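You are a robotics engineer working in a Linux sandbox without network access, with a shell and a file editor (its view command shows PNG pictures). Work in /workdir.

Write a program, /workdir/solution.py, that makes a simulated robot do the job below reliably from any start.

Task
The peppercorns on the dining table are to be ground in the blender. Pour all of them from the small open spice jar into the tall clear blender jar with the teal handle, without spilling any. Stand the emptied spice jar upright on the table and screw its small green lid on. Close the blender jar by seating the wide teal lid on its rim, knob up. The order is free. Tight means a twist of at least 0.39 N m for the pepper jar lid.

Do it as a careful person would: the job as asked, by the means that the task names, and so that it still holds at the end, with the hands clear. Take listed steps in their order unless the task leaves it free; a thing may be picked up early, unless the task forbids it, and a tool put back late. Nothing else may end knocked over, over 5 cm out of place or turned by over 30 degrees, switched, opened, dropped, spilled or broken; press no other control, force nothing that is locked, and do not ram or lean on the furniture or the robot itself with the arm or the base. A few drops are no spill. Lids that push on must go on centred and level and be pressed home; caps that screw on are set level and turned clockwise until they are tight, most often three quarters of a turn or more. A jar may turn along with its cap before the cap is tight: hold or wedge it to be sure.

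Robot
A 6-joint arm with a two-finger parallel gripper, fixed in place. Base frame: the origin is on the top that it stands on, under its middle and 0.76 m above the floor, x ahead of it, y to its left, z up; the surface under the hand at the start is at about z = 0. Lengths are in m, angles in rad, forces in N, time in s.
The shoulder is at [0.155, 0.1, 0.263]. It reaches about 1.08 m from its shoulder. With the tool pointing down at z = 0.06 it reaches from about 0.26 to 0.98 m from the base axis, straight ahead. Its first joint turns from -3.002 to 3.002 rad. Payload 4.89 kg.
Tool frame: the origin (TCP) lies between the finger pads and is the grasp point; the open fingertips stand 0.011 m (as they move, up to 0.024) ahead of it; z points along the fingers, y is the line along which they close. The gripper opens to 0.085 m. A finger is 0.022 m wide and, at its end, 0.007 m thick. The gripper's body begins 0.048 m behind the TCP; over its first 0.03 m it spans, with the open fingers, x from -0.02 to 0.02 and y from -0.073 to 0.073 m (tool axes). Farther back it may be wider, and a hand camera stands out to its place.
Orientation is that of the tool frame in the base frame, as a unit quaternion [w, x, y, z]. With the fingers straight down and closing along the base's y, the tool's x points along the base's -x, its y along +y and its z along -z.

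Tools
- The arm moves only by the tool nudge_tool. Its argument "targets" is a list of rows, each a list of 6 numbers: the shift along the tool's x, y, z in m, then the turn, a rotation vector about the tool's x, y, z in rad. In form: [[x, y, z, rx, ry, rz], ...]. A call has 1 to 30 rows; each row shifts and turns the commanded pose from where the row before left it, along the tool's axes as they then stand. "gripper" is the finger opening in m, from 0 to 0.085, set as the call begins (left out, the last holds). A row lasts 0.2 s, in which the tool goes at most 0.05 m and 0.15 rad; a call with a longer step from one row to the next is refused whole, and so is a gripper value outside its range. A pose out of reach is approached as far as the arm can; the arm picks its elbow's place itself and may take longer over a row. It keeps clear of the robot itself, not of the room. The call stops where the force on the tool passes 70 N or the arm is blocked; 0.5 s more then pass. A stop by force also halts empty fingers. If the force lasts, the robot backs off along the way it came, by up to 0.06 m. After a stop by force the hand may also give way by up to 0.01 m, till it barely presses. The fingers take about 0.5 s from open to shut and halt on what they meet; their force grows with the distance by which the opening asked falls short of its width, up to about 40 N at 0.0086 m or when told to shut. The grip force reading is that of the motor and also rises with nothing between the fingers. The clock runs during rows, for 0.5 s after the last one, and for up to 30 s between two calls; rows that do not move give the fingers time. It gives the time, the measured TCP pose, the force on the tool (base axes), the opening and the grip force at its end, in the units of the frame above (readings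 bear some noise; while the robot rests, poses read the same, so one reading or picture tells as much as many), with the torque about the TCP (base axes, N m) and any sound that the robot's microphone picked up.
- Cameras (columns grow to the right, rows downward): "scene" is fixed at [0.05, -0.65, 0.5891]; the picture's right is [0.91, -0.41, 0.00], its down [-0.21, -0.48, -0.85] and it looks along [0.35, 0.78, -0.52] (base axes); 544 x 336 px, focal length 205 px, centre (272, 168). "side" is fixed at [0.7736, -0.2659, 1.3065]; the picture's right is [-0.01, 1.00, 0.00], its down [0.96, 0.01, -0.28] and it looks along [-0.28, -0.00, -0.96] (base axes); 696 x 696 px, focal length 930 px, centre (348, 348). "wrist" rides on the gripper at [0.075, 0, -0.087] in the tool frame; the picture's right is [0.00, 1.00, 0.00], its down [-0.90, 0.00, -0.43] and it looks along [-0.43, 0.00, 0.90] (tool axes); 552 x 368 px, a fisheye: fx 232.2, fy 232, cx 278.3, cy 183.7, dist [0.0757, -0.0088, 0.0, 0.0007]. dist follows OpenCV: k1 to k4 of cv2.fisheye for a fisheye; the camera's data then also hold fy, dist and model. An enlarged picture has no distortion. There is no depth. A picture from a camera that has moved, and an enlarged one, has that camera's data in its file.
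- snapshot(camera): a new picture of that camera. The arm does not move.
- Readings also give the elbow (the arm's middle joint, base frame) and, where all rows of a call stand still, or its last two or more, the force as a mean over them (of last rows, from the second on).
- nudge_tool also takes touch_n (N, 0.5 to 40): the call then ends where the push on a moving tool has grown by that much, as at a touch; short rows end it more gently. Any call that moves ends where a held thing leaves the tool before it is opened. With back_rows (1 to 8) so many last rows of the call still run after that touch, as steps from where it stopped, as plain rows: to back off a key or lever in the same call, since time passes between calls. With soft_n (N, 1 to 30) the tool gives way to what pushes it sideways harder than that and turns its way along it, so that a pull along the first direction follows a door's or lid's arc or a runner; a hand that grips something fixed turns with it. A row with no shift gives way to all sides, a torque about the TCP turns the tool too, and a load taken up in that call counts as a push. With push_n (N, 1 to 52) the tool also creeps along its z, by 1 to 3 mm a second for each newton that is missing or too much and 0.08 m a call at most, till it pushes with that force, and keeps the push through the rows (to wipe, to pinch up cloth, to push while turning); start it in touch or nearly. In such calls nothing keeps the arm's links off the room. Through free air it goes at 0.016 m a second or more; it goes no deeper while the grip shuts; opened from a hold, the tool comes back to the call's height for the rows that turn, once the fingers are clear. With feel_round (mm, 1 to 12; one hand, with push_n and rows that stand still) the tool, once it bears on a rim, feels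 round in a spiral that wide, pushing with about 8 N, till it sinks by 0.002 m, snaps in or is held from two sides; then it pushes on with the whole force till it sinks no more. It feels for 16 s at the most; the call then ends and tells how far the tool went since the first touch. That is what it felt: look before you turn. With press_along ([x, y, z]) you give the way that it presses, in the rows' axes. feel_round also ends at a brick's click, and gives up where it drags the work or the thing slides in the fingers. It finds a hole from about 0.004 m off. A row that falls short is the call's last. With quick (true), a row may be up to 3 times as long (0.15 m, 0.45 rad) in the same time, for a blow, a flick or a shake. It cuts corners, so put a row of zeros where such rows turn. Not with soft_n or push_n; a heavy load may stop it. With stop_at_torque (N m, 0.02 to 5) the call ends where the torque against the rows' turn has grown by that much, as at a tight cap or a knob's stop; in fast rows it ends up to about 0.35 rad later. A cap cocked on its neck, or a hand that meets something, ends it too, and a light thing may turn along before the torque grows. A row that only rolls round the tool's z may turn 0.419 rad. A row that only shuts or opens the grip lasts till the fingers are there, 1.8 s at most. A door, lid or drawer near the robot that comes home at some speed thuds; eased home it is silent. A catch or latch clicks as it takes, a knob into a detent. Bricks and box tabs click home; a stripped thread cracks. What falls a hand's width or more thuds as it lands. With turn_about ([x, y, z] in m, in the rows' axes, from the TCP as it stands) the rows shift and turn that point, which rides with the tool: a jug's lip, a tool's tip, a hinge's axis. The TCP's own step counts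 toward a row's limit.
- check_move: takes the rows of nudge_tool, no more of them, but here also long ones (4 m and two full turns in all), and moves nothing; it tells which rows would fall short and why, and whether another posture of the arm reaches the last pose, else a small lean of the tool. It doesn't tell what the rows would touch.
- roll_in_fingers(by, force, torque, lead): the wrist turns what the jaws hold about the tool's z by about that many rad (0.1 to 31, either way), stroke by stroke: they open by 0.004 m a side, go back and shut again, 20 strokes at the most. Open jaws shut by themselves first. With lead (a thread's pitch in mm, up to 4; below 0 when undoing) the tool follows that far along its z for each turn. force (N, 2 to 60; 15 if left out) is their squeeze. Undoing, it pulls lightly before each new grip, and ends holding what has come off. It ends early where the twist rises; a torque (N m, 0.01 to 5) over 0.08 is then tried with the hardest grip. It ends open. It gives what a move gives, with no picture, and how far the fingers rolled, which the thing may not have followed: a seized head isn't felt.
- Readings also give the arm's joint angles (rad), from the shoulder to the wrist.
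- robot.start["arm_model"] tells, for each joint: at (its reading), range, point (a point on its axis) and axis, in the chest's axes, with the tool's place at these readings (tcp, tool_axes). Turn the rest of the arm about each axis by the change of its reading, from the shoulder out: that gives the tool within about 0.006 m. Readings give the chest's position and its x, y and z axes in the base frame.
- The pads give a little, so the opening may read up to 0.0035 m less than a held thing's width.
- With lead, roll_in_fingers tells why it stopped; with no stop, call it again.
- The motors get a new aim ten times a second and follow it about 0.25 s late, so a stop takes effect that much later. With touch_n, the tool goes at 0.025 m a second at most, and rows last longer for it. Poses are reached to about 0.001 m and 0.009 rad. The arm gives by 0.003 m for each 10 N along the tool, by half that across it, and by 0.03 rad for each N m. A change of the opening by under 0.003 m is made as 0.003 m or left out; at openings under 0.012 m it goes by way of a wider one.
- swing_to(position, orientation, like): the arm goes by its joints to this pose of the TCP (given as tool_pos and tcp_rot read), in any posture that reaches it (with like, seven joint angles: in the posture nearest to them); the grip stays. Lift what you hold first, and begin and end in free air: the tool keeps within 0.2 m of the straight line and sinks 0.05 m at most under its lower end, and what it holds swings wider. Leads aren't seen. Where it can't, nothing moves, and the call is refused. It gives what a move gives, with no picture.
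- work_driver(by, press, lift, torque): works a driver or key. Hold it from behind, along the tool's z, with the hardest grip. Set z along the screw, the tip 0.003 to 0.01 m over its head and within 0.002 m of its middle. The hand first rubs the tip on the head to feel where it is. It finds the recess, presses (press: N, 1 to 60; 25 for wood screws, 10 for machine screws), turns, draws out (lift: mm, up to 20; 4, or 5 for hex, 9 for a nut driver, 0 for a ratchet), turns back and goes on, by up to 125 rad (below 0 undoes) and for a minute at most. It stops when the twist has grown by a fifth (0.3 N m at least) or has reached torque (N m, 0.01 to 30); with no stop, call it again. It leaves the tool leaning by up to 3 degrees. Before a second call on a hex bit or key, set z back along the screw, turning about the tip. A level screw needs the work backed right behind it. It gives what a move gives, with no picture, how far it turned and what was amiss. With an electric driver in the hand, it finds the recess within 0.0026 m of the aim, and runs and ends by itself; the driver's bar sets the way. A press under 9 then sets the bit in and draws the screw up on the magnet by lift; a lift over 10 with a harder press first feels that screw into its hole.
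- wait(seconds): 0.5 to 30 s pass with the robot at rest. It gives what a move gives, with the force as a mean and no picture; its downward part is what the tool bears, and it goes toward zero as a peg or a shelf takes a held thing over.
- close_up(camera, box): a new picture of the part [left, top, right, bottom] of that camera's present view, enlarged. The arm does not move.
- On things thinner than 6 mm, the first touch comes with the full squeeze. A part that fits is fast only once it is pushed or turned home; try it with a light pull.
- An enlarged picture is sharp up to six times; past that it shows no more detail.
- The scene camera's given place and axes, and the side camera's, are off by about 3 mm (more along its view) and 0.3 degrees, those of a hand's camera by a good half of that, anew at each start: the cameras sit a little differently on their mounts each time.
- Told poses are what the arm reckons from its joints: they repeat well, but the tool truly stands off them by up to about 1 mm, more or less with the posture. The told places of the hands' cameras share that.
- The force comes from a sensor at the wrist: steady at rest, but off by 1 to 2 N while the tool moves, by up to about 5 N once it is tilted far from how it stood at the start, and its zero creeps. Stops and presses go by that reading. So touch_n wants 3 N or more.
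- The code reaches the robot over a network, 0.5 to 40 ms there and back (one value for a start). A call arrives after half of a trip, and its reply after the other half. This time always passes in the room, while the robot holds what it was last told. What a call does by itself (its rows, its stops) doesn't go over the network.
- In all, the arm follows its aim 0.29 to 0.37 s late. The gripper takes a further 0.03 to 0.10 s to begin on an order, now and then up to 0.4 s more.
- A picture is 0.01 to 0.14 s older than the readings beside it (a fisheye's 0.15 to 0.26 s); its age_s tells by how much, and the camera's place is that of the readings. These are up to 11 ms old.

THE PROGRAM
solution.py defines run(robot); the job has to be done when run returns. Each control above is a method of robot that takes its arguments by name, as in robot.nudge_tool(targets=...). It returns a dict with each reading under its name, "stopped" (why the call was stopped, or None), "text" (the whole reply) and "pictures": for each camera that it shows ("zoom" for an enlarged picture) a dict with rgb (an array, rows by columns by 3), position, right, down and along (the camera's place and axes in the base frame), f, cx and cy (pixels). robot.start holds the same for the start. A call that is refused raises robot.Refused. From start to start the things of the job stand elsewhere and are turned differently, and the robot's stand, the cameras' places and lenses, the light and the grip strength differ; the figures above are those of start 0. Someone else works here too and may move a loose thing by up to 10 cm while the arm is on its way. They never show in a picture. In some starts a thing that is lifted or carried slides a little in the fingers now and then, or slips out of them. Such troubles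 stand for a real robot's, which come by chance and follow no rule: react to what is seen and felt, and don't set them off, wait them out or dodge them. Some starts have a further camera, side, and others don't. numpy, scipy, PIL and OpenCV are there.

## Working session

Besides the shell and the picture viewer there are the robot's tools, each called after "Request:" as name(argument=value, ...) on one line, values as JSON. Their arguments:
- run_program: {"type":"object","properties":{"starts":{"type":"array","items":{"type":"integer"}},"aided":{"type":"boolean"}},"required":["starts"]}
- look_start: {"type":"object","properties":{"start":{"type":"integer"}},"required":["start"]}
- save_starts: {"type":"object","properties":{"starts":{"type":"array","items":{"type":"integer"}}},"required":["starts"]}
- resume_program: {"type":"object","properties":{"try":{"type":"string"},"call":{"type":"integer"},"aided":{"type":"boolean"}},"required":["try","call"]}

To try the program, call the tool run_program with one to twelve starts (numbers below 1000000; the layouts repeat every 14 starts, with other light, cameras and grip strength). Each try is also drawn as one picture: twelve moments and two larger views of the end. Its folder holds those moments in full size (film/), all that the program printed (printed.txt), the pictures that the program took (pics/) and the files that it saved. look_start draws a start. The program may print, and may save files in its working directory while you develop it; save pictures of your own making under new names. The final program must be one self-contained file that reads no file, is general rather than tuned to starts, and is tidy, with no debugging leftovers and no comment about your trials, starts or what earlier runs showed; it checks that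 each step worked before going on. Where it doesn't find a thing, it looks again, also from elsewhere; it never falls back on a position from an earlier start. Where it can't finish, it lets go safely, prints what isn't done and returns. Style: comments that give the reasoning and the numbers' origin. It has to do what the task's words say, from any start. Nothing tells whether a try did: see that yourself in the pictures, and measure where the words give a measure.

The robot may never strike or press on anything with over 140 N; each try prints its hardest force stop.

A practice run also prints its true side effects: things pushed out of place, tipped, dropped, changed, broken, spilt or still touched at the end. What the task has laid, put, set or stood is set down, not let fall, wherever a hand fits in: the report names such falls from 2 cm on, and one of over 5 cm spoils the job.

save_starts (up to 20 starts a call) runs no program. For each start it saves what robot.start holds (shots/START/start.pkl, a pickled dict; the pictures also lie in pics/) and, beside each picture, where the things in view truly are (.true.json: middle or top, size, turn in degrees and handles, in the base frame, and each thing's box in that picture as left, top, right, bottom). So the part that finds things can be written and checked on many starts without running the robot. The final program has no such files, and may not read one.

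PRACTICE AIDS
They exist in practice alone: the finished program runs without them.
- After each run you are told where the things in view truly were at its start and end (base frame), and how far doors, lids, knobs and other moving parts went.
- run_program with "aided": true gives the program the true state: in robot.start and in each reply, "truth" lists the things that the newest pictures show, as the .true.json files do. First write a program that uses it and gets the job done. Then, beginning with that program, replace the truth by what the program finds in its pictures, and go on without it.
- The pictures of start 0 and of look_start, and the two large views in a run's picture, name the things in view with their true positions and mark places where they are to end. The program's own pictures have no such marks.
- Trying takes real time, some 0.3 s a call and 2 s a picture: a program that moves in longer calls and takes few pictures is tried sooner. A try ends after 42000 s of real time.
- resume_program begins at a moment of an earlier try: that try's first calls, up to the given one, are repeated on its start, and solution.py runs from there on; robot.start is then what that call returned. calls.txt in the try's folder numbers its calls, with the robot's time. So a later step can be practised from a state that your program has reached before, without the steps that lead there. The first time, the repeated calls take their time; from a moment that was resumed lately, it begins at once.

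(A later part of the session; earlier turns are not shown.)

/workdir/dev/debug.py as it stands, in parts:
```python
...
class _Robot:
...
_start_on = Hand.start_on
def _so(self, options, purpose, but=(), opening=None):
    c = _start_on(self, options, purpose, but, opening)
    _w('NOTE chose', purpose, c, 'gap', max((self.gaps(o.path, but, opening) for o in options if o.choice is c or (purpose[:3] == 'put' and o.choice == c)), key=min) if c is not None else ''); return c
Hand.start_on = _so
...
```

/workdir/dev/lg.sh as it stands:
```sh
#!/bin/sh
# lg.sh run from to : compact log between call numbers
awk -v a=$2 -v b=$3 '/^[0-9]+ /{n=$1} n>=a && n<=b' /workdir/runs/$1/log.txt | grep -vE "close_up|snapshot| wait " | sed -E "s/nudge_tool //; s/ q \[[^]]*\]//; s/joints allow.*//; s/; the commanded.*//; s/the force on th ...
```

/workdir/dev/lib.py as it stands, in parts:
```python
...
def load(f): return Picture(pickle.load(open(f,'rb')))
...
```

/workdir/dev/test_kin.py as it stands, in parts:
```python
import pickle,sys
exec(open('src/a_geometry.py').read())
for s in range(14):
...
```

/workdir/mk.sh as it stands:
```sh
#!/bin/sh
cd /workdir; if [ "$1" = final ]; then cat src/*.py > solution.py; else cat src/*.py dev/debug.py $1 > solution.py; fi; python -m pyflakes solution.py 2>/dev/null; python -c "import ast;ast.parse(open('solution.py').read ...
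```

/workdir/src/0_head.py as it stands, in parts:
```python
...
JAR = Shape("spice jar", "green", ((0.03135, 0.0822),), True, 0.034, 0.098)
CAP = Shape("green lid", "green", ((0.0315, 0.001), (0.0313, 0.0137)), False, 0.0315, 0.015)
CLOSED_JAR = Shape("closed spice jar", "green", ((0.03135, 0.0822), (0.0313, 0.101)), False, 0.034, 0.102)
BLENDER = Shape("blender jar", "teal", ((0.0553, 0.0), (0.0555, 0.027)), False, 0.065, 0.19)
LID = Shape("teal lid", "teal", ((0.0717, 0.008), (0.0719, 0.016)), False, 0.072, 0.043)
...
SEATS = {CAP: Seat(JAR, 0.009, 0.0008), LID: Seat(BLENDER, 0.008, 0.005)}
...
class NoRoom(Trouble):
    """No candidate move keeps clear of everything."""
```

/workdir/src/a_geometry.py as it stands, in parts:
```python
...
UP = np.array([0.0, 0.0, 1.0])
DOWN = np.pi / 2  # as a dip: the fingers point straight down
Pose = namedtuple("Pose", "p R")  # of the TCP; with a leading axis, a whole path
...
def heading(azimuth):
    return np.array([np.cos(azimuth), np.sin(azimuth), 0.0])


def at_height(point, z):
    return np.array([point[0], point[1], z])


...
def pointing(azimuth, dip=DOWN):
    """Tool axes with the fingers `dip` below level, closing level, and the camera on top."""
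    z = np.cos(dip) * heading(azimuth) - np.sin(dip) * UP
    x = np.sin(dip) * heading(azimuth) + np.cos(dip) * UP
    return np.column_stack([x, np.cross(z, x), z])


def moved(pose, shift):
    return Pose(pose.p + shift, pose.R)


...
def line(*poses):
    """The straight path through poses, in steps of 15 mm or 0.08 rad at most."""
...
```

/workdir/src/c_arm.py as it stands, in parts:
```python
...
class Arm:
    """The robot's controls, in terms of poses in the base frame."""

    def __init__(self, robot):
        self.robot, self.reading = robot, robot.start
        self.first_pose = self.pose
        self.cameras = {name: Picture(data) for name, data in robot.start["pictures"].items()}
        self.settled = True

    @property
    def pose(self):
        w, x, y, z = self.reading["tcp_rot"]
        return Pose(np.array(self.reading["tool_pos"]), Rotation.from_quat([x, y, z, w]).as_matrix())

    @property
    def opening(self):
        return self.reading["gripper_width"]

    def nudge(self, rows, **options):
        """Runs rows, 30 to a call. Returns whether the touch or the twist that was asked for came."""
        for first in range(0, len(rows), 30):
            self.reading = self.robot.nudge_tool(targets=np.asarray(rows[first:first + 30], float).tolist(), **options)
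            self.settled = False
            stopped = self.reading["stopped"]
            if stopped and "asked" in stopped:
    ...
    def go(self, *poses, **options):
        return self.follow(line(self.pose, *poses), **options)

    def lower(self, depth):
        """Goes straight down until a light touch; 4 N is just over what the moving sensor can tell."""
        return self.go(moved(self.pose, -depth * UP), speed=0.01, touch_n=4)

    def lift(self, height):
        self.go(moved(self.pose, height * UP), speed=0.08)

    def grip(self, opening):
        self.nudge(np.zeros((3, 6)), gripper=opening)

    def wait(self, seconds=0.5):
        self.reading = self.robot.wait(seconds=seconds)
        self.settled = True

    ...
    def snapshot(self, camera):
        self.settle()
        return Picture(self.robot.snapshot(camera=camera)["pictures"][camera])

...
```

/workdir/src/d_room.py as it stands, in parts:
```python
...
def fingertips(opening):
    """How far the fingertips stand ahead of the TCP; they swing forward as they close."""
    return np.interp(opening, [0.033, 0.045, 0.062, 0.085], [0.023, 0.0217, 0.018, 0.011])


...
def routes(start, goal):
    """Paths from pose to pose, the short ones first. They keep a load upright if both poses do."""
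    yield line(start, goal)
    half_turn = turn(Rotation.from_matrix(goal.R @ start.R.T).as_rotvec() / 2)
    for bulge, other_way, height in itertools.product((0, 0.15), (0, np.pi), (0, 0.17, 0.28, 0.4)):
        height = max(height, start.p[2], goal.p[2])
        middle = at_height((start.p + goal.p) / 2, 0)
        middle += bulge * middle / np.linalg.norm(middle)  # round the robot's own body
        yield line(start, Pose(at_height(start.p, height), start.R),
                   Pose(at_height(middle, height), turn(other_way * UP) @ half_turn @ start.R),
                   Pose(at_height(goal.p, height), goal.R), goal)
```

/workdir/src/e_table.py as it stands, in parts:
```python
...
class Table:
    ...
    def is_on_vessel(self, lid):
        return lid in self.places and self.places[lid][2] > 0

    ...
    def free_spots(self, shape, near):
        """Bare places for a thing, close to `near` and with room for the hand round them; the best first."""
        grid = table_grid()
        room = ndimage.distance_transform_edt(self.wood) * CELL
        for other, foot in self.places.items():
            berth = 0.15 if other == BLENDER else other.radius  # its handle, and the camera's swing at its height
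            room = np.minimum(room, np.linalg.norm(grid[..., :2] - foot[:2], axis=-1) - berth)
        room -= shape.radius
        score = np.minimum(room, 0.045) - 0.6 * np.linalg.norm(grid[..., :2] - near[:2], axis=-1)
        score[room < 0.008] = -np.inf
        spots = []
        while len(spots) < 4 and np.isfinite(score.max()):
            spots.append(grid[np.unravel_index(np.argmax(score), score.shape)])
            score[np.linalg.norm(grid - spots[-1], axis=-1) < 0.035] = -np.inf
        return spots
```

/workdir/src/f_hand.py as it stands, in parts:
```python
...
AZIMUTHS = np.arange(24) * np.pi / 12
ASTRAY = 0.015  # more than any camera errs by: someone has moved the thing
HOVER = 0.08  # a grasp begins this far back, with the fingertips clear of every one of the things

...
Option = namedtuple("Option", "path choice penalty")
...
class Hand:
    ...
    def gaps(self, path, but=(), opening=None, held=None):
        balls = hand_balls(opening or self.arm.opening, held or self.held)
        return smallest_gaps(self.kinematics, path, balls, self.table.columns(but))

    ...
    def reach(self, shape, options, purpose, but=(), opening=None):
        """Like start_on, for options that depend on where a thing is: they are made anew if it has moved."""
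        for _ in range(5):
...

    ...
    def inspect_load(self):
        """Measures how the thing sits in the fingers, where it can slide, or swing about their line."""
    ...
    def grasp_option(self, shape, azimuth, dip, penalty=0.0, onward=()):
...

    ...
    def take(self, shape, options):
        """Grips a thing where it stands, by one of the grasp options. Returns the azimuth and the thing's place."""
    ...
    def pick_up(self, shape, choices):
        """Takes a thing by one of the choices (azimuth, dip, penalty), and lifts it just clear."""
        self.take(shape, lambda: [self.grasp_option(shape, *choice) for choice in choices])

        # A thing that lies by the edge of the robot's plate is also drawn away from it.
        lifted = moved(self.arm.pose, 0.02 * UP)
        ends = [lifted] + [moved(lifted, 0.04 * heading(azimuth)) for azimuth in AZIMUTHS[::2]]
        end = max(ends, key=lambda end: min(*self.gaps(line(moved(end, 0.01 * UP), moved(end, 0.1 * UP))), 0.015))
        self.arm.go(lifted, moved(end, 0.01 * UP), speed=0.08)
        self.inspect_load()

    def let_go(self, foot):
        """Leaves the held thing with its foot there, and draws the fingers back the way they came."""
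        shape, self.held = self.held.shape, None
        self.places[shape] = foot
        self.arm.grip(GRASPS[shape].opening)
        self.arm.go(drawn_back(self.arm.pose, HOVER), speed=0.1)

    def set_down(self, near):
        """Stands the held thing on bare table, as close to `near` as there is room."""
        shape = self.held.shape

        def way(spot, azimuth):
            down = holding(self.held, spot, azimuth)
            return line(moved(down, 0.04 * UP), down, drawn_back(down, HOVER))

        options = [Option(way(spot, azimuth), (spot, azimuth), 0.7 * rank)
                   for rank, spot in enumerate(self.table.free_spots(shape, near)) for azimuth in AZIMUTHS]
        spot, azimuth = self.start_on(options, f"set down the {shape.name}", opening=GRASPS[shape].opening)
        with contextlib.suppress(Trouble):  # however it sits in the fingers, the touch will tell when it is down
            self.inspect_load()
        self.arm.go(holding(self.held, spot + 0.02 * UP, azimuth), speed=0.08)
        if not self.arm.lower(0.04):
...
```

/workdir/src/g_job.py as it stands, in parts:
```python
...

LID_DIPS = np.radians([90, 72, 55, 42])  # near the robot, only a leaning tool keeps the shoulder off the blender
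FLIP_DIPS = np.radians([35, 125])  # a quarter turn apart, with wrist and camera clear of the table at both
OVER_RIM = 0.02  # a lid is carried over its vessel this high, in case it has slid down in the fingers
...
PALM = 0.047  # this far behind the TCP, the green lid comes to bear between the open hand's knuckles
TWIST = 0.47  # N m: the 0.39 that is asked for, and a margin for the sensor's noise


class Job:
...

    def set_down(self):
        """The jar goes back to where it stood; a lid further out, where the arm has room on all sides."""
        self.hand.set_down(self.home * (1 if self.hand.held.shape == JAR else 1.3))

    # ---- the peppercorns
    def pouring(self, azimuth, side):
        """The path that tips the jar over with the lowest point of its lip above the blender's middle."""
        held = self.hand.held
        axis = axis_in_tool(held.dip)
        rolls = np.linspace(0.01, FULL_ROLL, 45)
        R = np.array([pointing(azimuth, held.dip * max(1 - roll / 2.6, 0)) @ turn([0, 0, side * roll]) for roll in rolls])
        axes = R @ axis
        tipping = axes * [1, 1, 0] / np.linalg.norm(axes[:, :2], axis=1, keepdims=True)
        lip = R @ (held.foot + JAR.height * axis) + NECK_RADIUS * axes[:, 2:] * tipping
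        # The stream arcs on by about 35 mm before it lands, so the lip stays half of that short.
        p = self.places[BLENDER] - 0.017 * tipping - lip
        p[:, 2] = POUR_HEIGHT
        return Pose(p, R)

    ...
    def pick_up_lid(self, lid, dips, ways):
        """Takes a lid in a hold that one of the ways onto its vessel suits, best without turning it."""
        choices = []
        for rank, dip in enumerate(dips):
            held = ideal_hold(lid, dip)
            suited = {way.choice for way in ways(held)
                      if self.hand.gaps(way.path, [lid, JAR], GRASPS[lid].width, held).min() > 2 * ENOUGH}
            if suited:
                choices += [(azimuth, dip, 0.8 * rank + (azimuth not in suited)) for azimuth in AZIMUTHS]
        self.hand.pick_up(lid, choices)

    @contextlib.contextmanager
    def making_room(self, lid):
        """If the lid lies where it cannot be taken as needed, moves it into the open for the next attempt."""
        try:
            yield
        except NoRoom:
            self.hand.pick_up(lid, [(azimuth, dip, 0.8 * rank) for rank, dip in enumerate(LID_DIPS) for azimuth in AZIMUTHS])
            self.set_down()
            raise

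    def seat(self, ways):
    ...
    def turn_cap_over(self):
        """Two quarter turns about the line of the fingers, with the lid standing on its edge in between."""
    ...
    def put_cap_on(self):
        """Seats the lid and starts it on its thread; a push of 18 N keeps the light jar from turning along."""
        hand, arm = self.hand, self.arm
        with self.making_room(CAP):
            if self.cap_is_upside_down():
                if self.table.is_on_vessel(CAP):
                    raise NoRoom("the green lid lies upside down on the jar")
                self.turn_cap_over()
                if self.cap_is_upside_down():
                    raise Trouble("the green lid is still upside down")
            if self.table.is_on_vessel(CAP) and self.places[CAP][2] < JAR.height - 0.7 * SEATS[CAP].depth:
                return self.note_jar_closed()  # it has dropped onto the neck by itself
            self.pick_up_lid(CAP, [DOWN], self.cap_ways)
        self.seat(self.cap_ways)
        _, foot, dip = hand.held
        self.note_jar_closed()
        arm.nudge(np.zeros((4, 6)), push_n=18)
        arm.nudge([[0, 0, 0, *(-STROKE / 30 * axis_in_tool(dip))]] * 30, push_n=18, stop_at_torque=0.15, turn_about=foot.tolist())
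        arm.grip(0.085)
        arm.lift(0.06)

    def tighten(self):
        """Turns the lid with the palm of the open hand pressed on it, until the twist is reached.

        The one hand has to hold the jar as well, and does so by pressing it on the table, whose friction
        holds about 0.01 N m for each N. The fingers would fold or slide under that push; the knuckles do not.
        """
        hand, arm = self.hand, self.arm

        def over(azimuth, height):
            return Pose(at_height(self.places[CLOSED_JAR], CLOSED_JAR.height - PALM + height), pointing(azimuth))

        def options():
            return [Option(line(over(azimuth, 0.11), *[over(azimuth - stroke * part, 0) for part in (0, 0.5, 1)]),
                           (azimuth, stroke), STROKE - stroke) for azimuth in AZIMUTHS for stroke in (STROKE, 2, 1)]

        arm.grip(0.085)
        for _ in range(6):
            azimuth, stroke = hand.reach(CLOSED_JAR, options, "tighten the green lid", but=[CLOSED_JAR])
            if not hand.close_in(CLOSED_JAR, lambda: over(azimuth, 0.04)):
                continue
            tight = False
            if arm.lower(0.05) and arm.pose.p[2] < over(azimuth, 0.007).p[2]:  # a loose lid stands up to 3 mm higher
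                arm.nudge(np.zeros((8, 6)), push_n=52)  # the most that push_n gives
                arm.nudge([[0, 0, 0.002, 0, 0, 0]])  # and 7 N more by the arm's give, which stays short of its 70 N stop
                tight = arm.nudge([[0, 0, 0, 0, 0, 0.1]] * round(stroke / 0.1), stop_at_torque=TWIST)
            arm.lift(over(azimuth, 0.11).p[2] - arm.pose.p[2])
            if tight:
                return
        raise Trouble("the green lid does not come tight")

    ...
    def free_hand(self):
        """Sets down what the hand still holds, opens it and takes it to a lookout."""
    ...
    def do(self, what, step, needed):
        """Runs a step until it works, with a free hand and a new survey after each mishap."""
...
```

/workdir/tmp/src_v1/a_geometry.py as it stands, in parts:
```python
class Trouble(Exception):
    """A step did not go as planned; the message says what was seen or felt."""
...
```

```bash
cd /workdir && python - <<'EOF'
import re
def sub(f, a, b):
    s = open(f).read(); assert s.count(a) == 1, (f, a, s.count(a)); open(f, 'w').write(s.replace(a, b))

sub('src/a_geometry.py', '''def at_height(point, z):''', '''def unit(vector):
    return vector / np.linalg.norm(vector, axis=-1, keepdims=True)


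def at_height(point, z):''')

sub('src/c_arm.py', '''    def lift(self, height):''', '''    def press(self, force):
        """Builds up a push of over 52 N, the most that push_n gives, in steps of about 4 N of the arm's give."""
        self.nudge(np.zeros((8, 6)), push_n=52)
        for _ in range(5):
            if self.reading["wrist_force"][2] < force:
                self.nudge([[0, 0, 0.0015, 0, 0, 0], [0] * 6])

    def lift(self, height):''')

sub('src/d_room.py', "middle += bulge * middle / np.linalg.norm(middle)", "middle += bulge * unit(middle)")
sub('src/e_table.py', '''        for other, foot in self.places.items():
            berth = 0.15 if other == BLENDER else other.radius  # its handle, and the camera's swing at its height
            room = np.minimum(room, np.linalg.norm(grid[..., :2] - foot[:2], axis=-1) - berth)
''', '''        for other in self.places.keys() - {shape}:
            berth = 0.15 if other == BLENDER else other.radius  # its handle, and the camera's swing at its height
            room = np.minimum(room, np.linalg.norm(grid[..., :2] - self.places[other][:2], axis=-1) - berth)
''')

sub('src/f_hand.py', '''        self.take(shape, lambda: [self.grasp_option(shape, *choice) for choice in choices])

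        # A thing that lies by the edge of the robot's plate is also drawn away from it.
        lifted = moved(self.arm.pose, 0.02 * UP)
        ends = [lifted] + [moved(lifted, 0.04 * heading(azimuth)) for azimuth in AZIMUTHS[::2]]
        end = max(ends, key=lambda end: min(*self.gaps(line(moved(end, 0.01 * UP), moved(end, 0.1 * UP))), 0.015))
        self.arm.go(lifted, moved(end, 0.01 * UP), speed=0.08)
        self.inspect_load()
''', '''        self.take(shape, lambda: [self.grasp_option(shape, *choice) for choice in choices])

        # A thing that lies by the edge of the robot's plate is also drawn away from it.
        lifted = moved(self.arm.pose, 0.02 * UP)
        ends = [lifted] + [moved(lifted, far * heading(azimuth)) for far in (0.04, 0.08) for azimuth in AZIMUTHS[::2]]
        end = max(ends, key=lambda end: min(*self.gaps(line(moved(end, 0.01 * UP), moved(end, 0.1 * UP))), 0.015))
        self.arm.go(lifted, moved(end, 0.01 * UP), speed=0.08)
        self.inspect_load()

    def drag(self, lid, towards):
        """Draws a lid some 7 cm along the table, with the shut fingertips pressed on its leading side."""
        def options():
            place = self.places[lid]
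            for rank, spot in enumerate(self.table.free_spots(lid, place + 0.07 * unit(towards - place))):
                shift = spot - place
                touch = place + (lid.radius - 0.025) * unit(shift) + CAP.height * UP  # both discs are this high
                for dip, azimuth in itertools.product(LID_DIPS, AZIMUTHS):
                    if heading(azimuth) @ shift < 0:  # leaning away from the knob
                        R = pointing(azimuth, dip)
                        down = Pose(touch - R @ [-0.011 * np.cos(dip), 0, fingertips(0)], R)
                        yield Option(line(moved(down, 0.04 * UP), down, moved(down, shift)), shift, rank)

        self.arm.grip(0.0)
        shift = self.reach(lid, options, f"draw the {lid.name} into the open", but=[lid])
        if not self.arm.lower(0.06):
            raise Trouble(f"the fingertips do not meet the {lid.name}")
        self.arm.lift(-0.002)  # 8 N by the arm's give; the pads hold better than the table
        self.arm.go(moved(self.arm.pose, shift), speed=0.04)
        self.arm.lift(0.04)
''')
sub('src/f_hand.py', '''HOVER = 0.08 ''', '''LID_DIPS = np.radians([90, 72, 55, 42])  # near the robot, only a leaning tool keeps the shoulder off the blender
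HOVER = 0.08 ''')
sub('src/g_job.py', '''LID_DIPS = np.radians([90, 72, 55, 42])  # near the robot, only a leaning tool keeps the shoulder off the blender
''', '')
sub('src/g_job.py', "tipping = axes * [1, 1, 0] / np.linalg.norm(axes[:, :2], axis=1, keepdims=True)", "tipping = unit(axes * [1, 1, 0])")
sub('src/g_job.py', '''        self.hand.pick_up(lid, choices)
''', '''        if not choices:
            raise Trouble(f"the {lid.name} has no way onto the {SEATS[lid].vessel.name}")
        self.hand.pick_up(lid, choices)
''')
sub('src/g_job.py', '''            self.hand.pick_up(lid, [(azimuth, dip, 0.8 * rank) for rank, dip in enumerate(LID_DIPS) for azimuth in AZIMUTHS])
            self.set_down()
            raise
''', '''            if not self.table.is_on_vessel(lid):
                self.hand.drag(lid, self.in_the_open)
            raise
''')
sub('src/g_job.py', '''    def set_down(self):
        """The jar goes back to where it stood; a lid further out, where the arm has room on all sides."""
        self.hand.set_down(self.home * (1 if self.hand.held.shape == JAR else 1.3))
''', '''    @property
    def in_the_open(self):
        """A place for a lid: beyond the spice jar, where the arm has room on all sides."""
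        return 1.3 * self.home

    def set_down(self):
        self.hand.set_down(self.home if self.hand.held.shape == JAR else self.in_the_open)
''')
sub('src/g_job.py', '''                if self.table.is_on_vessel(CAP):
                    raise NoRoom("the green lid lies upside down on the jar")
                self.turn_cap_over()
''', '''                if self.table.is_on_vessel(CAP):
                    self.pick_up_lid(CAP, [DOWN], self.cap_ways)
                    raise Trouble("the green lid lay upside down on the jar")
                self.turn_cap_over()
''')
sub('src/g_job.py', '''                arm.nudge(np.zeros((8, 6)), push_n=52)  # the most that push_n gives
                arm.nudge([[0, 0, 0.002, 0, 0, 0]])  # and 7 N more by the arm's give, which stays short of its 70 N stop
                tight = arm.nudge([[0, 0, 0, 0, 0, 0.1]] * round(stroke / 0.1), stop_at_torque=TWIST)
            arm.lift(''', '''                arm.press(PUSH)
                tight = arm.nudge([[0, 0, 0, 0, 0, 0.1]] * round(stroke / 0.1), stop_at_torque=TWIST)
            with contextlib.suppress(Trouble):  # the robot may take the lid's leaving the knuckles for a slip
                arm.lift(0.05)
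            arm.lift(''')
sub('src/g_job.py', '''TWIST = 0.47  # N m: the 0.39 that is asked for, and a margin for the sensor's noise
''', '''PUSH = 59  # N: enough to hold the jar against the twist, and short of the arm's stop at 70 N
TWIST = 0.46  # N m: the 0.39 that is asked for, and a margin for the sensor's noise
''')
sub('dev/debug.py', '''    c = _start_on(self, options, purpose, but, opening)
''', '''    options = list(options)
    c = _start_on(self, options, purpose, but, opening)
''')
EOF
cat > dev/x4.py <<'EOF'
def _run(robot):
    robot.start = dict(pickle.load(open('/workdir/tmp/start26.pkl','rb')))
EOF
./mk.sh; ls runs/014_start26/pics | head
```

```text
1274 solution.py
000_scene.json
000_scene.png
000_side.json
000_side.png
000_wrist.json
000_wrist.png
001_wrist.json
001_wrist.png
002_scene.json
002_scene.png
```

Request:
run_program(starts=[26,17,18])

```text
start 26: the program ran to its end; ended at 175 s after 126 calls; force stops 0; side effects: none; picture: runs/016_start26/film.png
truly, at the start (base frame, m): pepper jar middle [0.373, -0.346, 0.049], turned -45.0 degrees; blender jar middle [0.256, -0.104, 0.095], turned -49.0 degrees; dining table top [0.304, -0.332, 0.0], turned 135.0 degrees; blender lid middle [0.173, -0.258, 0.022], turned 51.0 degrees; blender jar rim top [0.239, -0.085, 0.19], turned -49.0 degrees
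truly, at the end (base frame, m): pepper jar middle [0.375, -0.348, 0.049], turned -67.0 degrees; blender jar middle [0.256, -0.104, 0.095], turned -49.0 degrees; dining table top [0.304, -0.332, 0.0], turned 135.0 degrees; blender lid middle [0.24, -0.085, 0.204], turned 125.0 degrees; blender jar rim top [0.239, -0.085, 0.19], turned -49.0 degrees; pepper jar lid middle [0.375, -0.348, 0.094], turned -136.0 degrees

start 17: the program ran to its end; ended at 172 s after 122 calls; force stops 0; side effects: none; picture: runs/016_start17/film.png
truly, at the start (base frame, m): pepper jar middle [0.419, -0.433, 0.049], turned 176.0 degrees; blender jar middle [0.399, -0.076, 0.095], turned 91.0 degrees; dining table top [0.339, -0.297, 0.0], turned 135.0 degrees; blender lid middle [0.203, -0.309, 0.022], turned 36.0 degrees; blender jar rim top [0.4, -0.101, 0.19], turned 91.0 degrees
truly, at the end (base frame, m): pepper jar middle [0.428, -0.443, 0.049], turned 48.0 degrees; blender jar middle [0.399, -0.076, 0.095], turned 91.0 degrees; dining table top [0.339, -0.297, 0.0], turned 135.0 degrees; blender lid middle [0.4, -0.103, 0.204], turned 81.0 degrees; blender jar rim top [0.4, -0.101, 0.19], turned 91.0 degrees; pepper jar lid middle [0.428, -0.443, 0.094], turned -177.0 degrees

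start 18: the program ran to its end; ended at 194 s after 143 calls; force stops 0; side effects: none; picture: runs/016_start18/film.png
truly, at the start (base frame, m): pepper jar middle [0.426, -0.371, 0.049], turned -174.0 degrees; blender jar middle [0.418, -0.007, 0.095], turned -141.0 degrees; dining table top [0.339, -0.297, 0.0], turned 135.0 degrees; blender lid middle [0.219, -0.229, 0.022], turned 49.0 degrees; blender jar rim top [0.438, 0.009, 0.19], turned -141.0 degrees
truly, at the end (base frame, m): pepper jar middle [0.436, -0.37, 0.049], turned 157.0 degrees; blender jar middle [0.418, -0.007, 0.095], turned -141.0 degrees; dining table top [0.339, -0.297, 0.0], turned 135.0 degrees; blender lid middle [0.44, 0.01, 0.204], turned 62.0 degrees; blender jar rim top [0.438, 0.009, 0.19], turned -141.0 degrees; pepper jar lid middle [0.436, -0.37, 0.094], turned -149.0 degrees
Mishap: the arm stopped: stopped in row 4: the held thing left the tool; the commanded pose is now the measured one.
```

```bash
cd /workdir && dev/lg.sh 016_start26 84 130; for s in 17 18; do echo; grep -E "push_n': 52|stop_at_torque': 0.4|'n': 2} p.*w 0.08[6-9]|TROUBLE" runs/016_start$s/log.txt | sed -E "s/nudge_tool //; s/ q \[[^]]*\]//; s/joints allow.*//" | cut -c1-200; done
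```

```text
84 t=110.0 {'touch_n': 6, 'n': 6} p [0.3738, -0.3464, 0.1398] F [-0.1, -0.5, 0.3] T [0.09, -0.03, 0.01] w 0.0852 
 FIT closed spice jar guess [ 0.3741 -0.3456 0. ] -> [ 0.3742 -0.3454 -0.0014] tilt 0.0 share 1.00
87 t=113.7 {'touch_n': 6, 'n': 10} p [0.3739, -0.3446, 0.095] F [-0.1, -0.3, -0.2] T [0.05, -0.01, 0.01] w 0.0852 
 FIT closed spice jar guess [ 0.3742 -0.3454 0. ] -> [ 0.374 -0.3454 -0.0012] tilt 0.0 share 1.00
90 t=119.7 {'touch_n': 4, 'n': 26} p [0.3744, -0.3449, 0.0569] F [-0.1, 0.2, 1.1] T [-0.02, 0.0, -0.01] w 0.0852 stopped in row 22: TOUCH
91 t=121.8 {'push_n': 52, 'n': 8} p [0.3747, -0.3473, 0.054] F [-4.0, 5.3, 51.5] T [-0.17, 0.05, -0.02] w 0.0876 
92 t=122.8 {'n': 2} p [0.3748, -0.3475, 0.054] F [-3.9, 6.4, 56.0] T [-0.2, 0.1, -0.02] w 0.0881 
93 t=123.8 {'n': 2} p [0.3749, -0.3477, 0.0539] F [-4.6, 6.8, 59.3] T [-0.2, 0.06, -0.01] w 0.0881 
94 t=128.2 {'stop_at_torque': 0.46, 'n': 30} p [0.3752, -0.3477, 0.0542] F [0.7, -0.5, 8.6] T [0.23, 0.18, 0.01] w 0.086 stopped in row 19: the torque grew by the amount asked
95 t=129.6 {'n': 4} p [0.3752, -0.3475, 0.1028] F [0.0, 0.0, -0.3] T [-0.01, 0.02, -0.02] w 0.0852 
96 t=130.9 {'n': 4} p [0.375, -0.3469, 0.1646] F [0.1, 0.2, -0.2] T [-0.03, 0.02, 0.0] w 0.0852 
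 FIT closed spice jar guess [ 0.374 -0.3454 0. ] -> [ 0.376 -0.3478 -0.0028] tilt 0.0 share 1.00
99 t=133.9 {'gripper': 0.06, 'n': 3} p [0.375, -0.3468, 0.1643] F [0.0, 0.0, -0.3] T [0.0, 0.02, -0.01] w 0.0604 
100 t=139.0 {'n': 22} p [0.2294, -0.2631, 0.1091] F [-3.8, -0.5, 0.5] T [0.03, -0.48, -0.04] w 0.0604 
NOTE chose take the teal lid ((3.1415), (0.9599)) gap [0.023 0.0313]
 FIT teal lid guess [ 0.1764 -0.2641 0. ] -> [ 0.1717 -0.2574 -0.0021] tilt 0.0 share 0.91
103 t=142.2 {'touch_n': 6, 'n': 8} p [0.2046, -0.2579, 0.0815] F [-3.8, 0.0, 0.3] T [-0.01, -0.44, -0.02] w 0.0604 
 FIT teal lid guess [ 0.1717 -0.2574 0. ] -> [ 0.1718 -0.2576 -0.002 ] tilt 0.0 share 0.84
106 t=145.9 {'touch_n': 6, 'n': 10} p [0.1779, -0.258, 0.0436] F [-3.6, 0.1, 0.7] T [-0.02, -0.48, 0.0] w 0.0604 
 FIT teal lid guess [ 0.1718 -0.2576 0. ] -> [ 0.1716 -0.2575 -0.0021] tilt 0.0 share 0.61
109 t=148.4 {'gripper': 0.0, 'n': 3} p [0.178, -0.2579, 0.0438] F [-4.0, 0.2, 0.3] T [-0.03, -0.46, 0.01] w 0.0355 
110 t=149.8 {'n': 4} p [0.178, -0.2987, 0.0738] F [-3.5, -0.6, -0.3] T [0.06, -0.41, -0.06] w 0.0355 
 FIT teal lid guess [ 0.171 -0.2987 0.0298] -> [ 0.1719 -0.2979 0.0278] tilt 0.7 share 0.57
113 t=156.3 {'n': 23} p [0.5, 0.0629, 0.255] F [-0.1, -2.0, 0.8] T [0.32, -0.04, -0.02] w 0.0355 
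NOTE chose put on the teal lid 4.4505 gap [0.0833 0.02 ]
 FIT blender jar guess [ 0.2384 -0.0825 0. ] -> [ 0.238 -0.0857 -0.0015] tilt 0.0 share 0.97
 FIT teal lid guess [0.4977 0.0569 0.211 ] -> [0.4987 0.0568 0.2086] tilt 0.3 share 0.57
117 t=160.1 {'n': 10} p [0.24, -0.0802, 0.2532] F [-0.2, -1.2, 0.1] T [0.2, -0.02, 0.01] w 0.0355 
118 t=163.9 {'touch_n': 4, 'n': 19} p [0.2406, -0.0802, 0.2265] F [-0.1, -0.9, 1.4] T [0.08, -0.11, 0.06] w 0.0355 stopped in row 17: TOUCH
119 t=164.7 {'n': 1} p [0.2405, -0.0798, 0.226] F [-1.6, -1.1, 9.0] T [0.1, -0.2, -0.07] w 0.0355 
120 t=166.5 {'gripper': 0.06, 'n': 3} p [0.2404, -0.0798, 0.226] F [-0.1, -1.9, 1.0] T [0.29, -0.01, -0.01] w 0.0604 
121 t=168.1 {'n': 5} p [0.252, -0.0358, 0.2886] F [-0.7, -1.5, 0.1] T [0.17, -0.07, 0.02] w 0.0604 
 FIT teal lid guess [ 0.2392 -0.0857 0.1824] -> [ 0.239 -0.086 0.1801] tilt 0.0 share 0.86
124 t=170.6 {'gripper': 0.085, 'n': 3} p [0.2521, -0.0359, 0.2885] F [-0.5, -1.8, 0.0] T [0.19, -0.04, 0.0] w 0.0852 
125 t=171.6 {'n': 2} p [0.2519, -0.0358, 0.318] F [0.0, -1.8, 0.5] T [0.23, 0.01, -0.05] w 0.0852 
126 t=175.4 {'n': 16} p [0.3813, -0.2199, 0.4804] F [0.4, -0.5, 0.2] T [0.07, 0.08, -0.01] w 0.0852 
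NOTE end calls 126 real 259

86 t=118.6 {'push_n': 52, 'n': 8} p [0.4255, -0.4379, 0.055] F [-3.5, 10.5, 50.7] T [-0.02, -0.43, 0.08] w 0.0877  
87 t=119.7 {'n': 2} p [0.4257, -0.4382, 0.055] F [-4.3, 11.2, 55.3] T [0.03, -0.46, 0.08] w 0.0877  
88 t=120.8 {'n': 2} p [0.4255, -0.4383, 0.055] F [-4.3, 11.6, 57.6] T [0.01, -0.42, 0.09] w 0.0877  
89 t=121.9 {'n': 2} p [0.4257, -0.4385, 0.0549] F [-4.8, 10.7, 62.0] T [0.05, -0.45, 0.07] w 0.0881  
90 t=128.7 {'stop_at_torque': 0.46, 'n': 30} p [0.4266, -0.4429, 0.0542] F [-0.2, 1.6, 3.7] T [0.02, 0.01, -0.02] w 0.087 stopped in row 26: the torque grew by the amount asked; the commanded pose is 

86 t=119.8 {'push_n': 52, 'n': 8} p [0.4343, -0.3694, 0.0542] F [-6.3, 9.3, 52.9] T [-0.08, -0.15, 0.02] w 0.0881  
87 t=121.0 {'n': 2} p [0.4346, -0.3698, 0.0542] F [-6.5, 9.6, 55.2] T [-0.03, -0.13, 0.01] w 0.0881  
88 t=122.1 {'n': 2} p [0.435, -0.3702, 0.0542] F [-4.9, 9.5, 60.1] T [-0.01, -0.07, 0.02] w 0.0881  
89 t=127.3 {'stop_at_torque': 0.46, 'n': 30} p [0.4347, -0.3705, 0.0537] F [0.6, 0.6, 4.6] T [0.04, 0.12, -0.06] w 0.0867 stopped in row 21: the torque grew by the amount asked; the commanded pose is 
NOTE TROUBLE the arm stopped: stopped in row 3: the held thing left the tool; the commanded pose is now the measured one
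NOTE TROUBLE the arm stopped: stopped in row 4: the held thing left the tool; the commanded pose is now the measured one
```

```bash
cd /workdir && grep -B6 -A3 TROUBLE runs/016_start18/log.txt | grep -vE "close_up|snapshot| wait " | sed -E "s/nudge_tool //; s/ q \[[^]]*\]//; s/joints allow.*//" | cut -c1-200; cat > dev/xr.py <<'EOF'

def resumed(robot, layout):
    """a Job for a resumed try"""
    global _rob
    first = pickle.load(open(f'/workdir/shots/{layout}/start.pkl', 'rb'))
    _rob = _Robot(robot)
    r = dict(robot.wait(seconds=0.5))
    r['pictures'] = {}
    for n in ('scene', 'wrist', 'side'):
        try: r['pictures'][n] = robot.snapshot(camera=n)['pictures'][n]
        except Exception: pass
    r['arm_model'] = first['arm_model']; r['chest position'] = first['chest position']
    _rob.start = r
    return Job(_rob)
EOF
cat > dev/x4.py <<'EOF'
def run(robot):
    job = resumed(robot, 12)
    job.things = [LID, CLOSED_JAR, BLENDER]; job.home = np.array([0.371, -0.344, 0]); job.poured = True
    job.do("closing the blender jar", job.close_blender, [LID, BLENDER])
    job.free_hand()
EOF
./mk.sh "dev/xr.py dev/x4.py"
```

```text
85 t=117.5 {'touch_n': 4, 'n': 26} p [0.433, -0.3679, 0.0561] F [0.4, 0.3, 0.7] T [-0.03, 0.09, 0.0] w 0.0851 stopped in row 23: the force on the tool changed by as much as was asked; the commanded po
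86 t=119.8 {'push_n': 52, 'n': 8} p [0.4343, -0.3694, 0.0542] F [-6.3, 9.3, 52.9] T [-0.08, -0.15, 0.02] w 0.0881  
87 t=121.0 {'n': 2} p [0.4346, -0.3698, 0.0542] F [-6.5, 9.6, 55.2] T [-0.03, -0.13, 0.01] w 0.0881  
88 t=122.1 {'n': 2} p [0.435, -0.3702, 0.0542] F [-4.9, 9.5, 60.1] T [-0.01, -0.07, 0.02] w 0.0881  
89 t=127.3 {'stop_at_torque': 0.46, 'n': 30} p [0.4347, -0.3705, 0.0537] F [0.6, 0.6, 4.6] T [0.04, 0.12, -0.06] w 0.0867 stopped in row 21: the torque grew by the amount asked; the commanded pose is 
90 t=128.3 {'n': 4} p [0.4341, -0.37, 0.0839] F [0.4, -0.2, 0.4] T [0.06, 0.05, 0.0] w 0.0851 stopped in row 3: the held thing left the tool; the commanded pose is now the measured one 
NOTE TROUBLE the arm stopped: stopped in row 3: the held thing left the tool; the commanded pose is now the measured one
91 t=130.2 {'n': 6} p [0.4343, -0.3698, 0.1648] F [0.6, -0.1, -0.3] T [0.04, 0.08, -0.01] w 0.0851  
--
101 t=142.6 {'touch_n': 6, 'n': 10} p [0.2181, -0.2306, 0.0495] F [0.3, -0.1, 0.2] T [0.06, 0.04, 0.0] w 0.06  out of reach, approached as far as the arm can: row 10 (row 10: the arm would meet the ro
   FIT teal lid guess [ 0.2183 -0.23    0.    ] -> [ 0.2182 -0.2298  0.0003] tilt 0.0 share 0.87
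104 t=145.4 {'gripper': 0.0, 'n': 3} p [0.2181, -0.2304, 0.0495] F [0.3, -0.3, 0.0] T [0.07, 0.05, 0.0] w 0.0352  
105 t=147.0 {'n': 4} p [0.2583, -0.2301, 0.0798] F [0.6, 0.3, 0.0] T [-0.01, 0.07, -0.01] w 0.0 stopped in row 4: the held thing left the tool; the commanded pose is now the measured one 
NOTE TROUBLE the arm stopped: stopped in row 4: the held thing left the tool; the commanded pose is now the measured one
106 t=148.7 {'gripper': 0.085, 'n': 3} p [0.2586, -0.23, 0.0796] F [0.6, 0.3, -0.2] T [-0.03, 0.09, -0.01] w 0.0849  
107 t=149.8 {'n': 2} p [0.2584, -0.2297, 0.1091] F [0.8, -0.2, -0.2] T [0.06, 0.12, -0.03] w 0.0849  
108 t=153.9 {'n': 17} p [0.3799, -0.2204, 0.4803] F [0.0, 0.2, -0.1] T [-0.01, 0.0, -0.02] w 0.0849  
1293 solution.py
```

Request:
resume_program(try="014_start26", call=105)

```text
start 26: the program ran to its end; ended at 229 s after 84 calls; force stops 0; side effects: none; picture: runs/017_start26/film.png
truly, at the start (base frame, m): pepper jar middle [0.373, -0.346, 0.049], turned -45.0 degrees; blender jar middle [0.256, -0.104, 0.095], turned -49.0 degrees; dining table top [0.304, -0.332, 0.0], turned 135.0 degrees; blender lid middle [0.173, -0.258, 0.022], turned 51.0 degrees; blender jar rim top [0.239, -0.085, 0.19], turned -49.0 degrees
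truly, at the end (base frame, m): pepper jar middle [0.374, -0.348, 0.049], turned -71.0 degrees; blender jar middle [0.256, -0.104, 0.095], turned -49.0 degrees; dining table top [0.304, -0.332, 0.0], turned 135.0 degrees; blender lid middle [0.241, -0.083, 0.204], turned 111.0 degrees; blender jar rim top [0.239, -0.085, 0.19], turned -49.0 degrees; pepper jar lid middle [0.374, -0.348, 0.094], turned -140.0 degrees
Mishap: there is no room to take the teal lid.
Mishap: the teal lid is not in the fingers.
```

```bash
cd /workdir && grep -h "out of reach" runs/01[467]*/log.txt | cut -c1-420; dev/lg.sh 016_start18 94 143 | grep -v "^ FIT [cb]" ; echo; dev/lg.sh 017_start26 0 70
```

```text
297 t=432.1 nudge_tool {'touch_n': 6, 'n': 10} p [0.1872, -0.249, 0.0467] F [0.4, -0.5, -1.0] T [0.11, 0.09, 0.01] w 0.0605 q [-1.6   0.22  0.    2.79  3.02  1.57  1.81]  out of reach, approached as far as the arm can: row 10 (row 10: the arm would meet the robot's body; short by 0.005 m and 0.0 rad) out of reach, approached as far as the arm can=row 10 (row 10: the arm would meet the robot's body; short by 0.005 m a
101 t=142.6 nudge_tool {'touch_n': 6, 'n': 10} p [0.2181, -0.2306, 0.0495] F [0.3, -0.1, 0.2] T [0.06, 0.04, 0.0] w 0.06 q [-1.47  0.21  0.    2.79  2.99  1.57  1.67]  out of reach, approached as far as the arm can: row 10 (row 10: the arm would meet the robot's body; short by 0.005 m and 0.0 rad) out of reach, approached as far as the arm can=row 10 (row 10: the arm would meet the robot's body; short by 0.005 m and 
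94 t=133.3 {'gripper': 0.06, 'n': 3} p [0.4344, -0.3699, 0.1649] F [0.5, -0.2, 0.1] T [0.07, 0.07, -0.01] w 0.06 
95 t=135.3 {'n': 6} p [0.2257, -0.2309, 0.1213] F [0.2, 0.2, -0.1] T [0.01, 0.02, 0.01] w 0.06 
NOTE chose take the teal lid ((0.0), (1.5707)) gap [0.0764 0.0352]
 FIT teal lid guess [ 0.2256 -0.2309 0. ] -> [ 0.2182 -0.23 0.0003] tilt 0.0 share 0.98
98 t=138.7 {'touch_n': 6, 'n': 8} p [0.2182, -0.23, 0.0868] F [1.0, 0.0, 0.3] T [0.02, 0.14, -0.01] w 0.06 
 FIT teal lid guess [ 0.2182 -0.23 0. ] -> [ 0.2183 -0.23 0. ] tilt 0.0 share 0.90
101 t=142.6 {'touch_n': 6, 'n': 10} p [0.2181, -0.2306, 0.0495] F [0.3, -0.1, 0.2] T [0.06, 0.04, 0.0] w 0.06 out of reach, approached as far as the arm can: row 10 (row 10: the arm would meet the robot's body;
 FIT teal lid guess [ 0.2183 -0.23 0. ] -> [ 0.2182 -0.2298 0.0003] tilt 0.0 share 0.87
104 t=145.4 {'gripper': 0.0, 'n': 3} p [0.2181, -0.2304, 0.0495] F [0.3, -0.3, 0.0] T [0.07, 0.05, 0.0] w 0.0352 
105 t=147.0 {'n': 4} p [0.2583, -0.2301, 0.0798] F [0.6, 0.3, 0.0] T [-0.01, 0.07, -0.01] w 0.0 stopped in row 4: the held thing left the tool
NOTE TROUBLE the arm stopped: stopped in row 4: the held thing left the tool
106 t=148.7 {'gripper': 0.085, 'n': 3} p [0.2586, -0.23, 0.0796] F [0.6, 0.3, -0.2] T [-0.03, 0.09, -0.01] w 0.0849 
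107 t=149.8 {'n': 2} p [0.2584, -0.2297, 0.1091] F [0.8, -0.2, -0.2] T [0.06, 0.12, -0.03] w 0.0849 
108 t=153.9 {'n': 17} p [0.3799, -0.2204, 0.4803] F [0.0, 0.2, -0.1] T [-0.01, 0.0, -0.02] w 0.0849 
 FIT teal lid guess [ 0.236 -0.233 0. ] -> [ 0.2354 -0.2319 -0.0006] tilt 0.0 share 1.00
116 t=158.0 {'gripper': 0.06, 'n': 3} p [0.38, -0.2204, 0.4801] F [0.0, 0.1, 0.3] T [0.01, 0.0, -0.02] w 0.06 
117 t=160.6 {'n': 9} p [0.2362, -0.2318, 0.122] F [0.7, -0.1, 0.2] T [0.02, 0.12, 0.0] w 0.06 
NOTE chose take the teal lid ((1.8325), (1.5707)) gap [0.0802 0.0314]
 FIT teal lid guess [ 0.2355 -0.2319 0. ] -> [ 0.2342 -0.2334 -0.0001] tilt 0.0 share 1.00
120 t=164.1 {'touch_n': 6, 'n': 8} p [0.2337, -0.2337, 0.0866] F [0.3, 0.2, 0.1] T [0.01, 0.05, -0.02] w 0.06 
 FIT teal lid guess [ 0.2342 -0.2334 0. ] -> [ 0.234 -0.2334 0.0002] tilt 0.0 share 0.90
123 t=167.8 {'touch_n': 6, 'n': 9} p [0.2339, -0.2337, 0.0421] F [0.7, -0.2, 0.3] T [0.07, 0.09, -0.01] w 0.06 
 FIT teal lid guess [ 0.234 -0.2334 0. ] -> [ 0.234 -0.2335 0.0001] tilt 0.0 share 0.88
126 t=170.4 {'gripper': 0.0, 'n': 3} p [0.2339, -0.2335, 0.0423] F [0.3, -0.3, -0.1] T [0.07, 0.05, 0.0] w 0.0357 
127 t=172.0 {'n': 4} p [0.2737, -0.2332, 0.0714] F [0.0, -0.1, -0.2] T [0.05, -0.02, -0.03] w 0.0357 
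 FIT teal lid guess [ 0.2736 -0.2332 0.0296] -> [ 0.2746 -0.2327 0.0289] tilt 0.2 share 0.83
130 t=175.4 {'n': 7} p [0.3013, -0.1768, 0.2527] F [0.3, 0.2, -0.5] T [0.0, 0.02, -0.02] w 0.0357 
NOTE chose put on the teal lid 2.0943 gap [0.1115 0.02 ]
 FIT teal lid guess [ 0.3019 -0.1761 0.21 ] -> [ 0.3017 -0.1763 0.2097] tilt 0.1 share 0.86
134 t=179.0 {'n': 8} p [0.4397, 0.0095, 0.253] F [0.4, 0.1, -0.1] T [0.0, 0.04, 0.0] w 0.0357 
135 t=183.1 {'touch_n': 4, 'n': 19} p [0.4403, 0.0089, 0.2244] F [1.0, 0.6, 0.8] T [-0.03, 0.21, -0.02] w 0.0357 stopped in row 18: TOUCH
136 t=184.0 {'n': 1} p [0.4406, 0.0088, 0.2244] F [-0.8, 0.8, 9.0] T [0.0, -0.01, 0.06] w 0.0357 
137 t=185.9 {'gripper': 0.06, 'n': 3} p [0.4406, 0.0089, 0.2243] F [0.6, -0.1, 0.3] T [0.04, 0.1, -0.02] w 0.0605 
138 t=187.6 {'n': 5} p [0.4397, 0.0083, 0.3009] F [0.6, 0.1, -0.8] T [0.0, 0.08, -0.03] w 0.0605 
 FIT teal lid guess [0.4408 0.0095 0.1814] -> [0.4412 0.0098 0.1816] tilt 0.0 share 0.94
141 t=190.3 {'gripper': 0.085, 'n': 3} p [0.4397, 0.0083, 0.3007] F [0.9, 0.1, -0.7] T [0.0, 0.14, -0.03] w 0.0851 
142 t=191.4 {'n': 2} p [0.4397, 0.0086, 0.3308] F [0.8, -0.5, -0.6] T [0.11, 0.11, -0.01] w 0.0851 
143 t=193.6 {'n': 7} p [0.3805, -0.2209, 0.4791] F [0.9, 0.1, -0.2] T [-0.01, 0.14, 0.0] w 0.0851 
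NOTE end calls 143 real 276

 FIT teal lid guess [ 0.098 -0.221 0. ] -> [ 0.0971 -0.2154 -0.005 ] tilt 0.0 share 0.65
 FIT closed spice jar guess [ 0.374 -0.353 0. ] -> [ 0.3742 -0.3469 -0.0043] tilt 0.0 share 1.00
 FIT blender jar guess [ 0.242 -0.086 0. ] -> [ 0.2402 -0.0825 -0.0006] tilt 0.0 share 0.74
7 t=141.4 {'gripper': 0.06, 'n': 3} p [0.3799, -0.2196, 0.4802] F [-0.3, -0.2, 0.2] T [0.04, -0.04, -0.02] w 0.0604 
NOTE TROUBLE there is no room to take the teal lid
8 t=143.0 {'gripper': 0.0, 'n': 3} p [0.3799, -0.2196, 0.4802] F [-0.2, -0.1, 0.1] T [0.02, -0.02, -0.02] w 0.0 
9 t=146.2 {'n': 11} p [0.1243, -0.2627, 0.0769] F [-4.8, -0.4, 1.4] T [-0.03, -0.59, -0.16] w 0.0 
NOTE chose draw the teal lid into the open [ 0.0289 -0.0871 0. ] gap [0.0132 0.0157]
 FIT teal lid guess [ 0.0991 -0.2149 0. ] -> [ 0.0957 -0.2169 -0.0016] tilt 0.0 share 0.41
 FIT teal lid guess [ 0.0991 -0.2149 0. ] -> [ 0.0987 -0.2211 -0.0052] tilt 0.0 share 0.50
13 t=152.2 {'touch_n': 4, 'n': 30} p [0.1235, -0.2634, 0.0399] F [-5.9, 0.2, 1.3] T [-0.07, -0.59, -0.1] w 0.0 stopped in row 22: TOUCH
14 t=153.0 {'n': 1} p [0.1236, -0.2635, 0.0398] F [-6.4, 0.7, 8.3] T [0.03, -0.48, -0.17] w 0.0 
15 t=156.0 {'n': 12} p [0.1524, -0.3499, 0.0399] F [-6.1, 2.2, 8.0] T [0.07, -0.48, -0.2] w 0.0 
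16 t=157.2 {'n': 3} p [0.1525, -0.3499, 0.0781] F [-5.6, -0.2, 0.5] T [-0.01, -0.58, -0.17] w 0.0 
17 t=159.0 {'gripper': 0.085, 'n': 3} p [0.1525, -0.3499, 0.078] F [-5.5, -0.3, 0.6] T [0.0, -0.58, -0.18] w 0.0848 
18 t=160.0 {'n': 2} p [0.1523, -0.3505, 0.1079] F [-5.9, 0.1, 0.2] T [-0.02, -0.58, -0.15] w 0.0848 
19 t=162.8 {'n': 11} p [0.3807, -0.2206, 0.481] F [-0.1, -0.5, -0.2] T [0.06, -0.02, -0.02] w 0.0848 
 FIT teal lid guess [ 0.0991 -0.2149 0. ] -> [ 0.1063 -0.2179 0.0042] tilt 0.0 share 0.03
 FIT teal lid guess [ 0.0991 -0.2149 0. ] -> [ 0.1053 -0.2223 -0.0061] tilt 0.0 share 0.02
 FIT teal lid guess [ 0.0991 -0.2149 0. ] -> [ 0.1087 -0.2152 0.0007] tilt 0.0 share 0.07
 FIT teal lid guess [ 0.125 -0.305 0. ] -> [ 0.1258 -0.3019 -0.0049] tilt 0.0 share 1.00
 FIT closed spice jar guess [ 0.3738 -0.3456 0. ] -> [ 0.3741 -0.3473 -0.0043] tilt 0.0 share 1.00
 FIT blender jar guess [ 0.2403 -0.0826 0. ] -> [ 0.2398 -0.0824 -0.0017] tilt 0.0 share 0.75
30 t=166.6 {'gripper': 0.06, 'n': 3} p [0.3805, -0.2209, 0.4805] F [-0.4, -0.3, -0.2] T [0.04, -0.05, -0.03] w 0.06 
31 t=169.4 {'n': 10} p [0.1814, -0.3012, 0.1088] F [-4.0, -0.1, 0.0] T [0.0, -0.45, 0.0] w 0.06 
NOTE chose take the teal lid ((3.1415), (0.9599)) gap [0.0074 0.0284]
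 FIT teal lid guess [ 0.1275 -0.3008 0. ] -> [ 0.1244 -0.3036 -0.0021] tilt 0.0 share 0.90
34 t=172.6 {'touch_n': 6, 'n': 8} p [0.157, -0.304, 0.0807] F [-3.2, -0.2, 0.3] T [0.0, -0.4, -0.02] w 0.06 
 FIT teal lid guess [ 0.1244 -0.3036 0. ] -> [ 0.1245 -0.3036 -0.0019] tilt 0.0 share 0.86
37 t=176.1 {'touch_n': 6, 'n': 9} p [0.1318, -0.3034, 0.0442] F [-3.8, -0.7, 0.7] T [0.07, -0.51, -0.05] w 0.06 
 FIT teal lid guess [ 0.1245 -0.3036 0. ] -> [ 0.1248 -0.3037 -0.002 ] tilt 0.0 share 0.61
40 t=178.6 {'gripper': 0.0, 'n': 3} p [0.1319, -0.3033, 0.0443] F [-4.0, -0.8, 0.8] T [0.11, -0.51, -0.06] w 0.0355 
41 t=180.0 {'n': 4} p [0.1715, -0.3034, 0.0745] F [-4.1, -0.8, 0.8] T [0.08, -0.54, -0.07] w 0.0352 
NOTE TROUBLE the teal lid is not in the fingers
43 t=182.8 {'gripper': 0.085, 'n': 3} p [0.1716, -0.3036, 0.0742] F [-4.3, -0.1, 0.4] T [0.0, -0.52, -0.01] w 0.0852 
44 t=183.8 {'n': 2} p [0.1714, -0.3034, 0.1036] F [-4.2, -0.1, -0.1] T [0.01, -0.47, -0.02] w 0.0852 
45 t=186.4 {'n': 10} p [0.3798, -0.2194, 0.4805] F [0.4, -0.5, 0.0] T [0.08, 0.07, -0.03] w 0.0852 
 FIT teal lid guess [ 0.161 -0.29 0. ] -> [ 0.1625 -0.2879 -0.0038] tilt 0.0 share 0.99
 FIT closed spice jar guess [ 0.3738 -0.3459 0. ] -> [ 0.374 -0.3472 -0.0043] tilt 0.0 share 1.00
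 FIT blender jar guess [ 0.2401 -0.0827 0. ] -> [ 0.24 -0.0827 -0.0009] tilt 0.0 share 0.75
53 t=190.0 {'gripper': 0.06, 'n': 3} p [0.3797, -0.2196, 0.4802] F [0.4, -0.4, 0.0] T [0.06, 0.07, -0.02] w 0.06 
54 t=192.7 {'n': 10} p [0.215, -0.2867, 0.1099] F [-3.2, -0.2, 0.6] T [0.0, -0.4, -0.02] w 0.06 
NOTE chose take the teal lid ((3.1415), (0.9599)) gap [0.0178 0.0319]
 FIT teal lid guess [ 0.1636 -0.2871 0. ] -> [ 0.1607 -0.2897 -0.002 ] tilt 0.0 share 0.88
57 t=195.9 {'touch_n': 6, 'n': 8} p [0.1934, -0.2901, 0.0801] F [-3.6, -0.4, 0.9] T [0.05, -0.47, -0.02] w 0.06 
 FIT teal lid guess [ 0.1607 -0.2897 0. ] -> [ 0.1607 -0.2898 -0.0024] tilt 0.0 share 0.84
60 t=199.4 {'touch_n': 6, 'n': 9} p [0.1684, -0.29, 0.0439] F [-3.6, -0.5, 0.5] T [0.04, -0.44, -0.06] w 0.06 
 FIT teal lid guess [ 0.1607 -0.2898 0. ] -> [ 0.1608 -0.2897 -0.0019] tilt 0.0 share 0.62
63 t=202.1 {'gripper': 0.0, 'n': 3} p [0.1686, -0.2901, 0.0443] F [-3.3, 0.0, 1.0] T [0.02, -0.32, -0.02] w 0.0355 
64 t=203.5 {'n': 4} p [0.2084, -0.2903, 0.0745] F [-3.3, -0.4, -0.1] T [0.02, -0.41, -0.04] w 0.0355 
 FIT teal lid guess [ 0.2013 -0.2905 0.0304] -> [ 0.2001 -0.29 0.0278] tilt 0.8 share 0.59
67 t=210.0 {'n': 23} p [0.5341, 0.0014, 0.2558] F [-1.4, -1.5, 0.0] T [0.2, -0.16, 0.06] w 0.0355 
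NOTE chose put on the teal lid 4.1887 gap [0.0974 0.02 ]
 FIT blender jar guess [ 0.2401 -0.0828 0. ] -> [ 0.2379 -0.0852 -0.0014] tilt 0.0 share 0.90
 FIT teal lid guess [ 0.529 -0.0061 0.2112] -> [ 0.5296 -0.0062 0.2089] tilt 0.4 share 0.59
```

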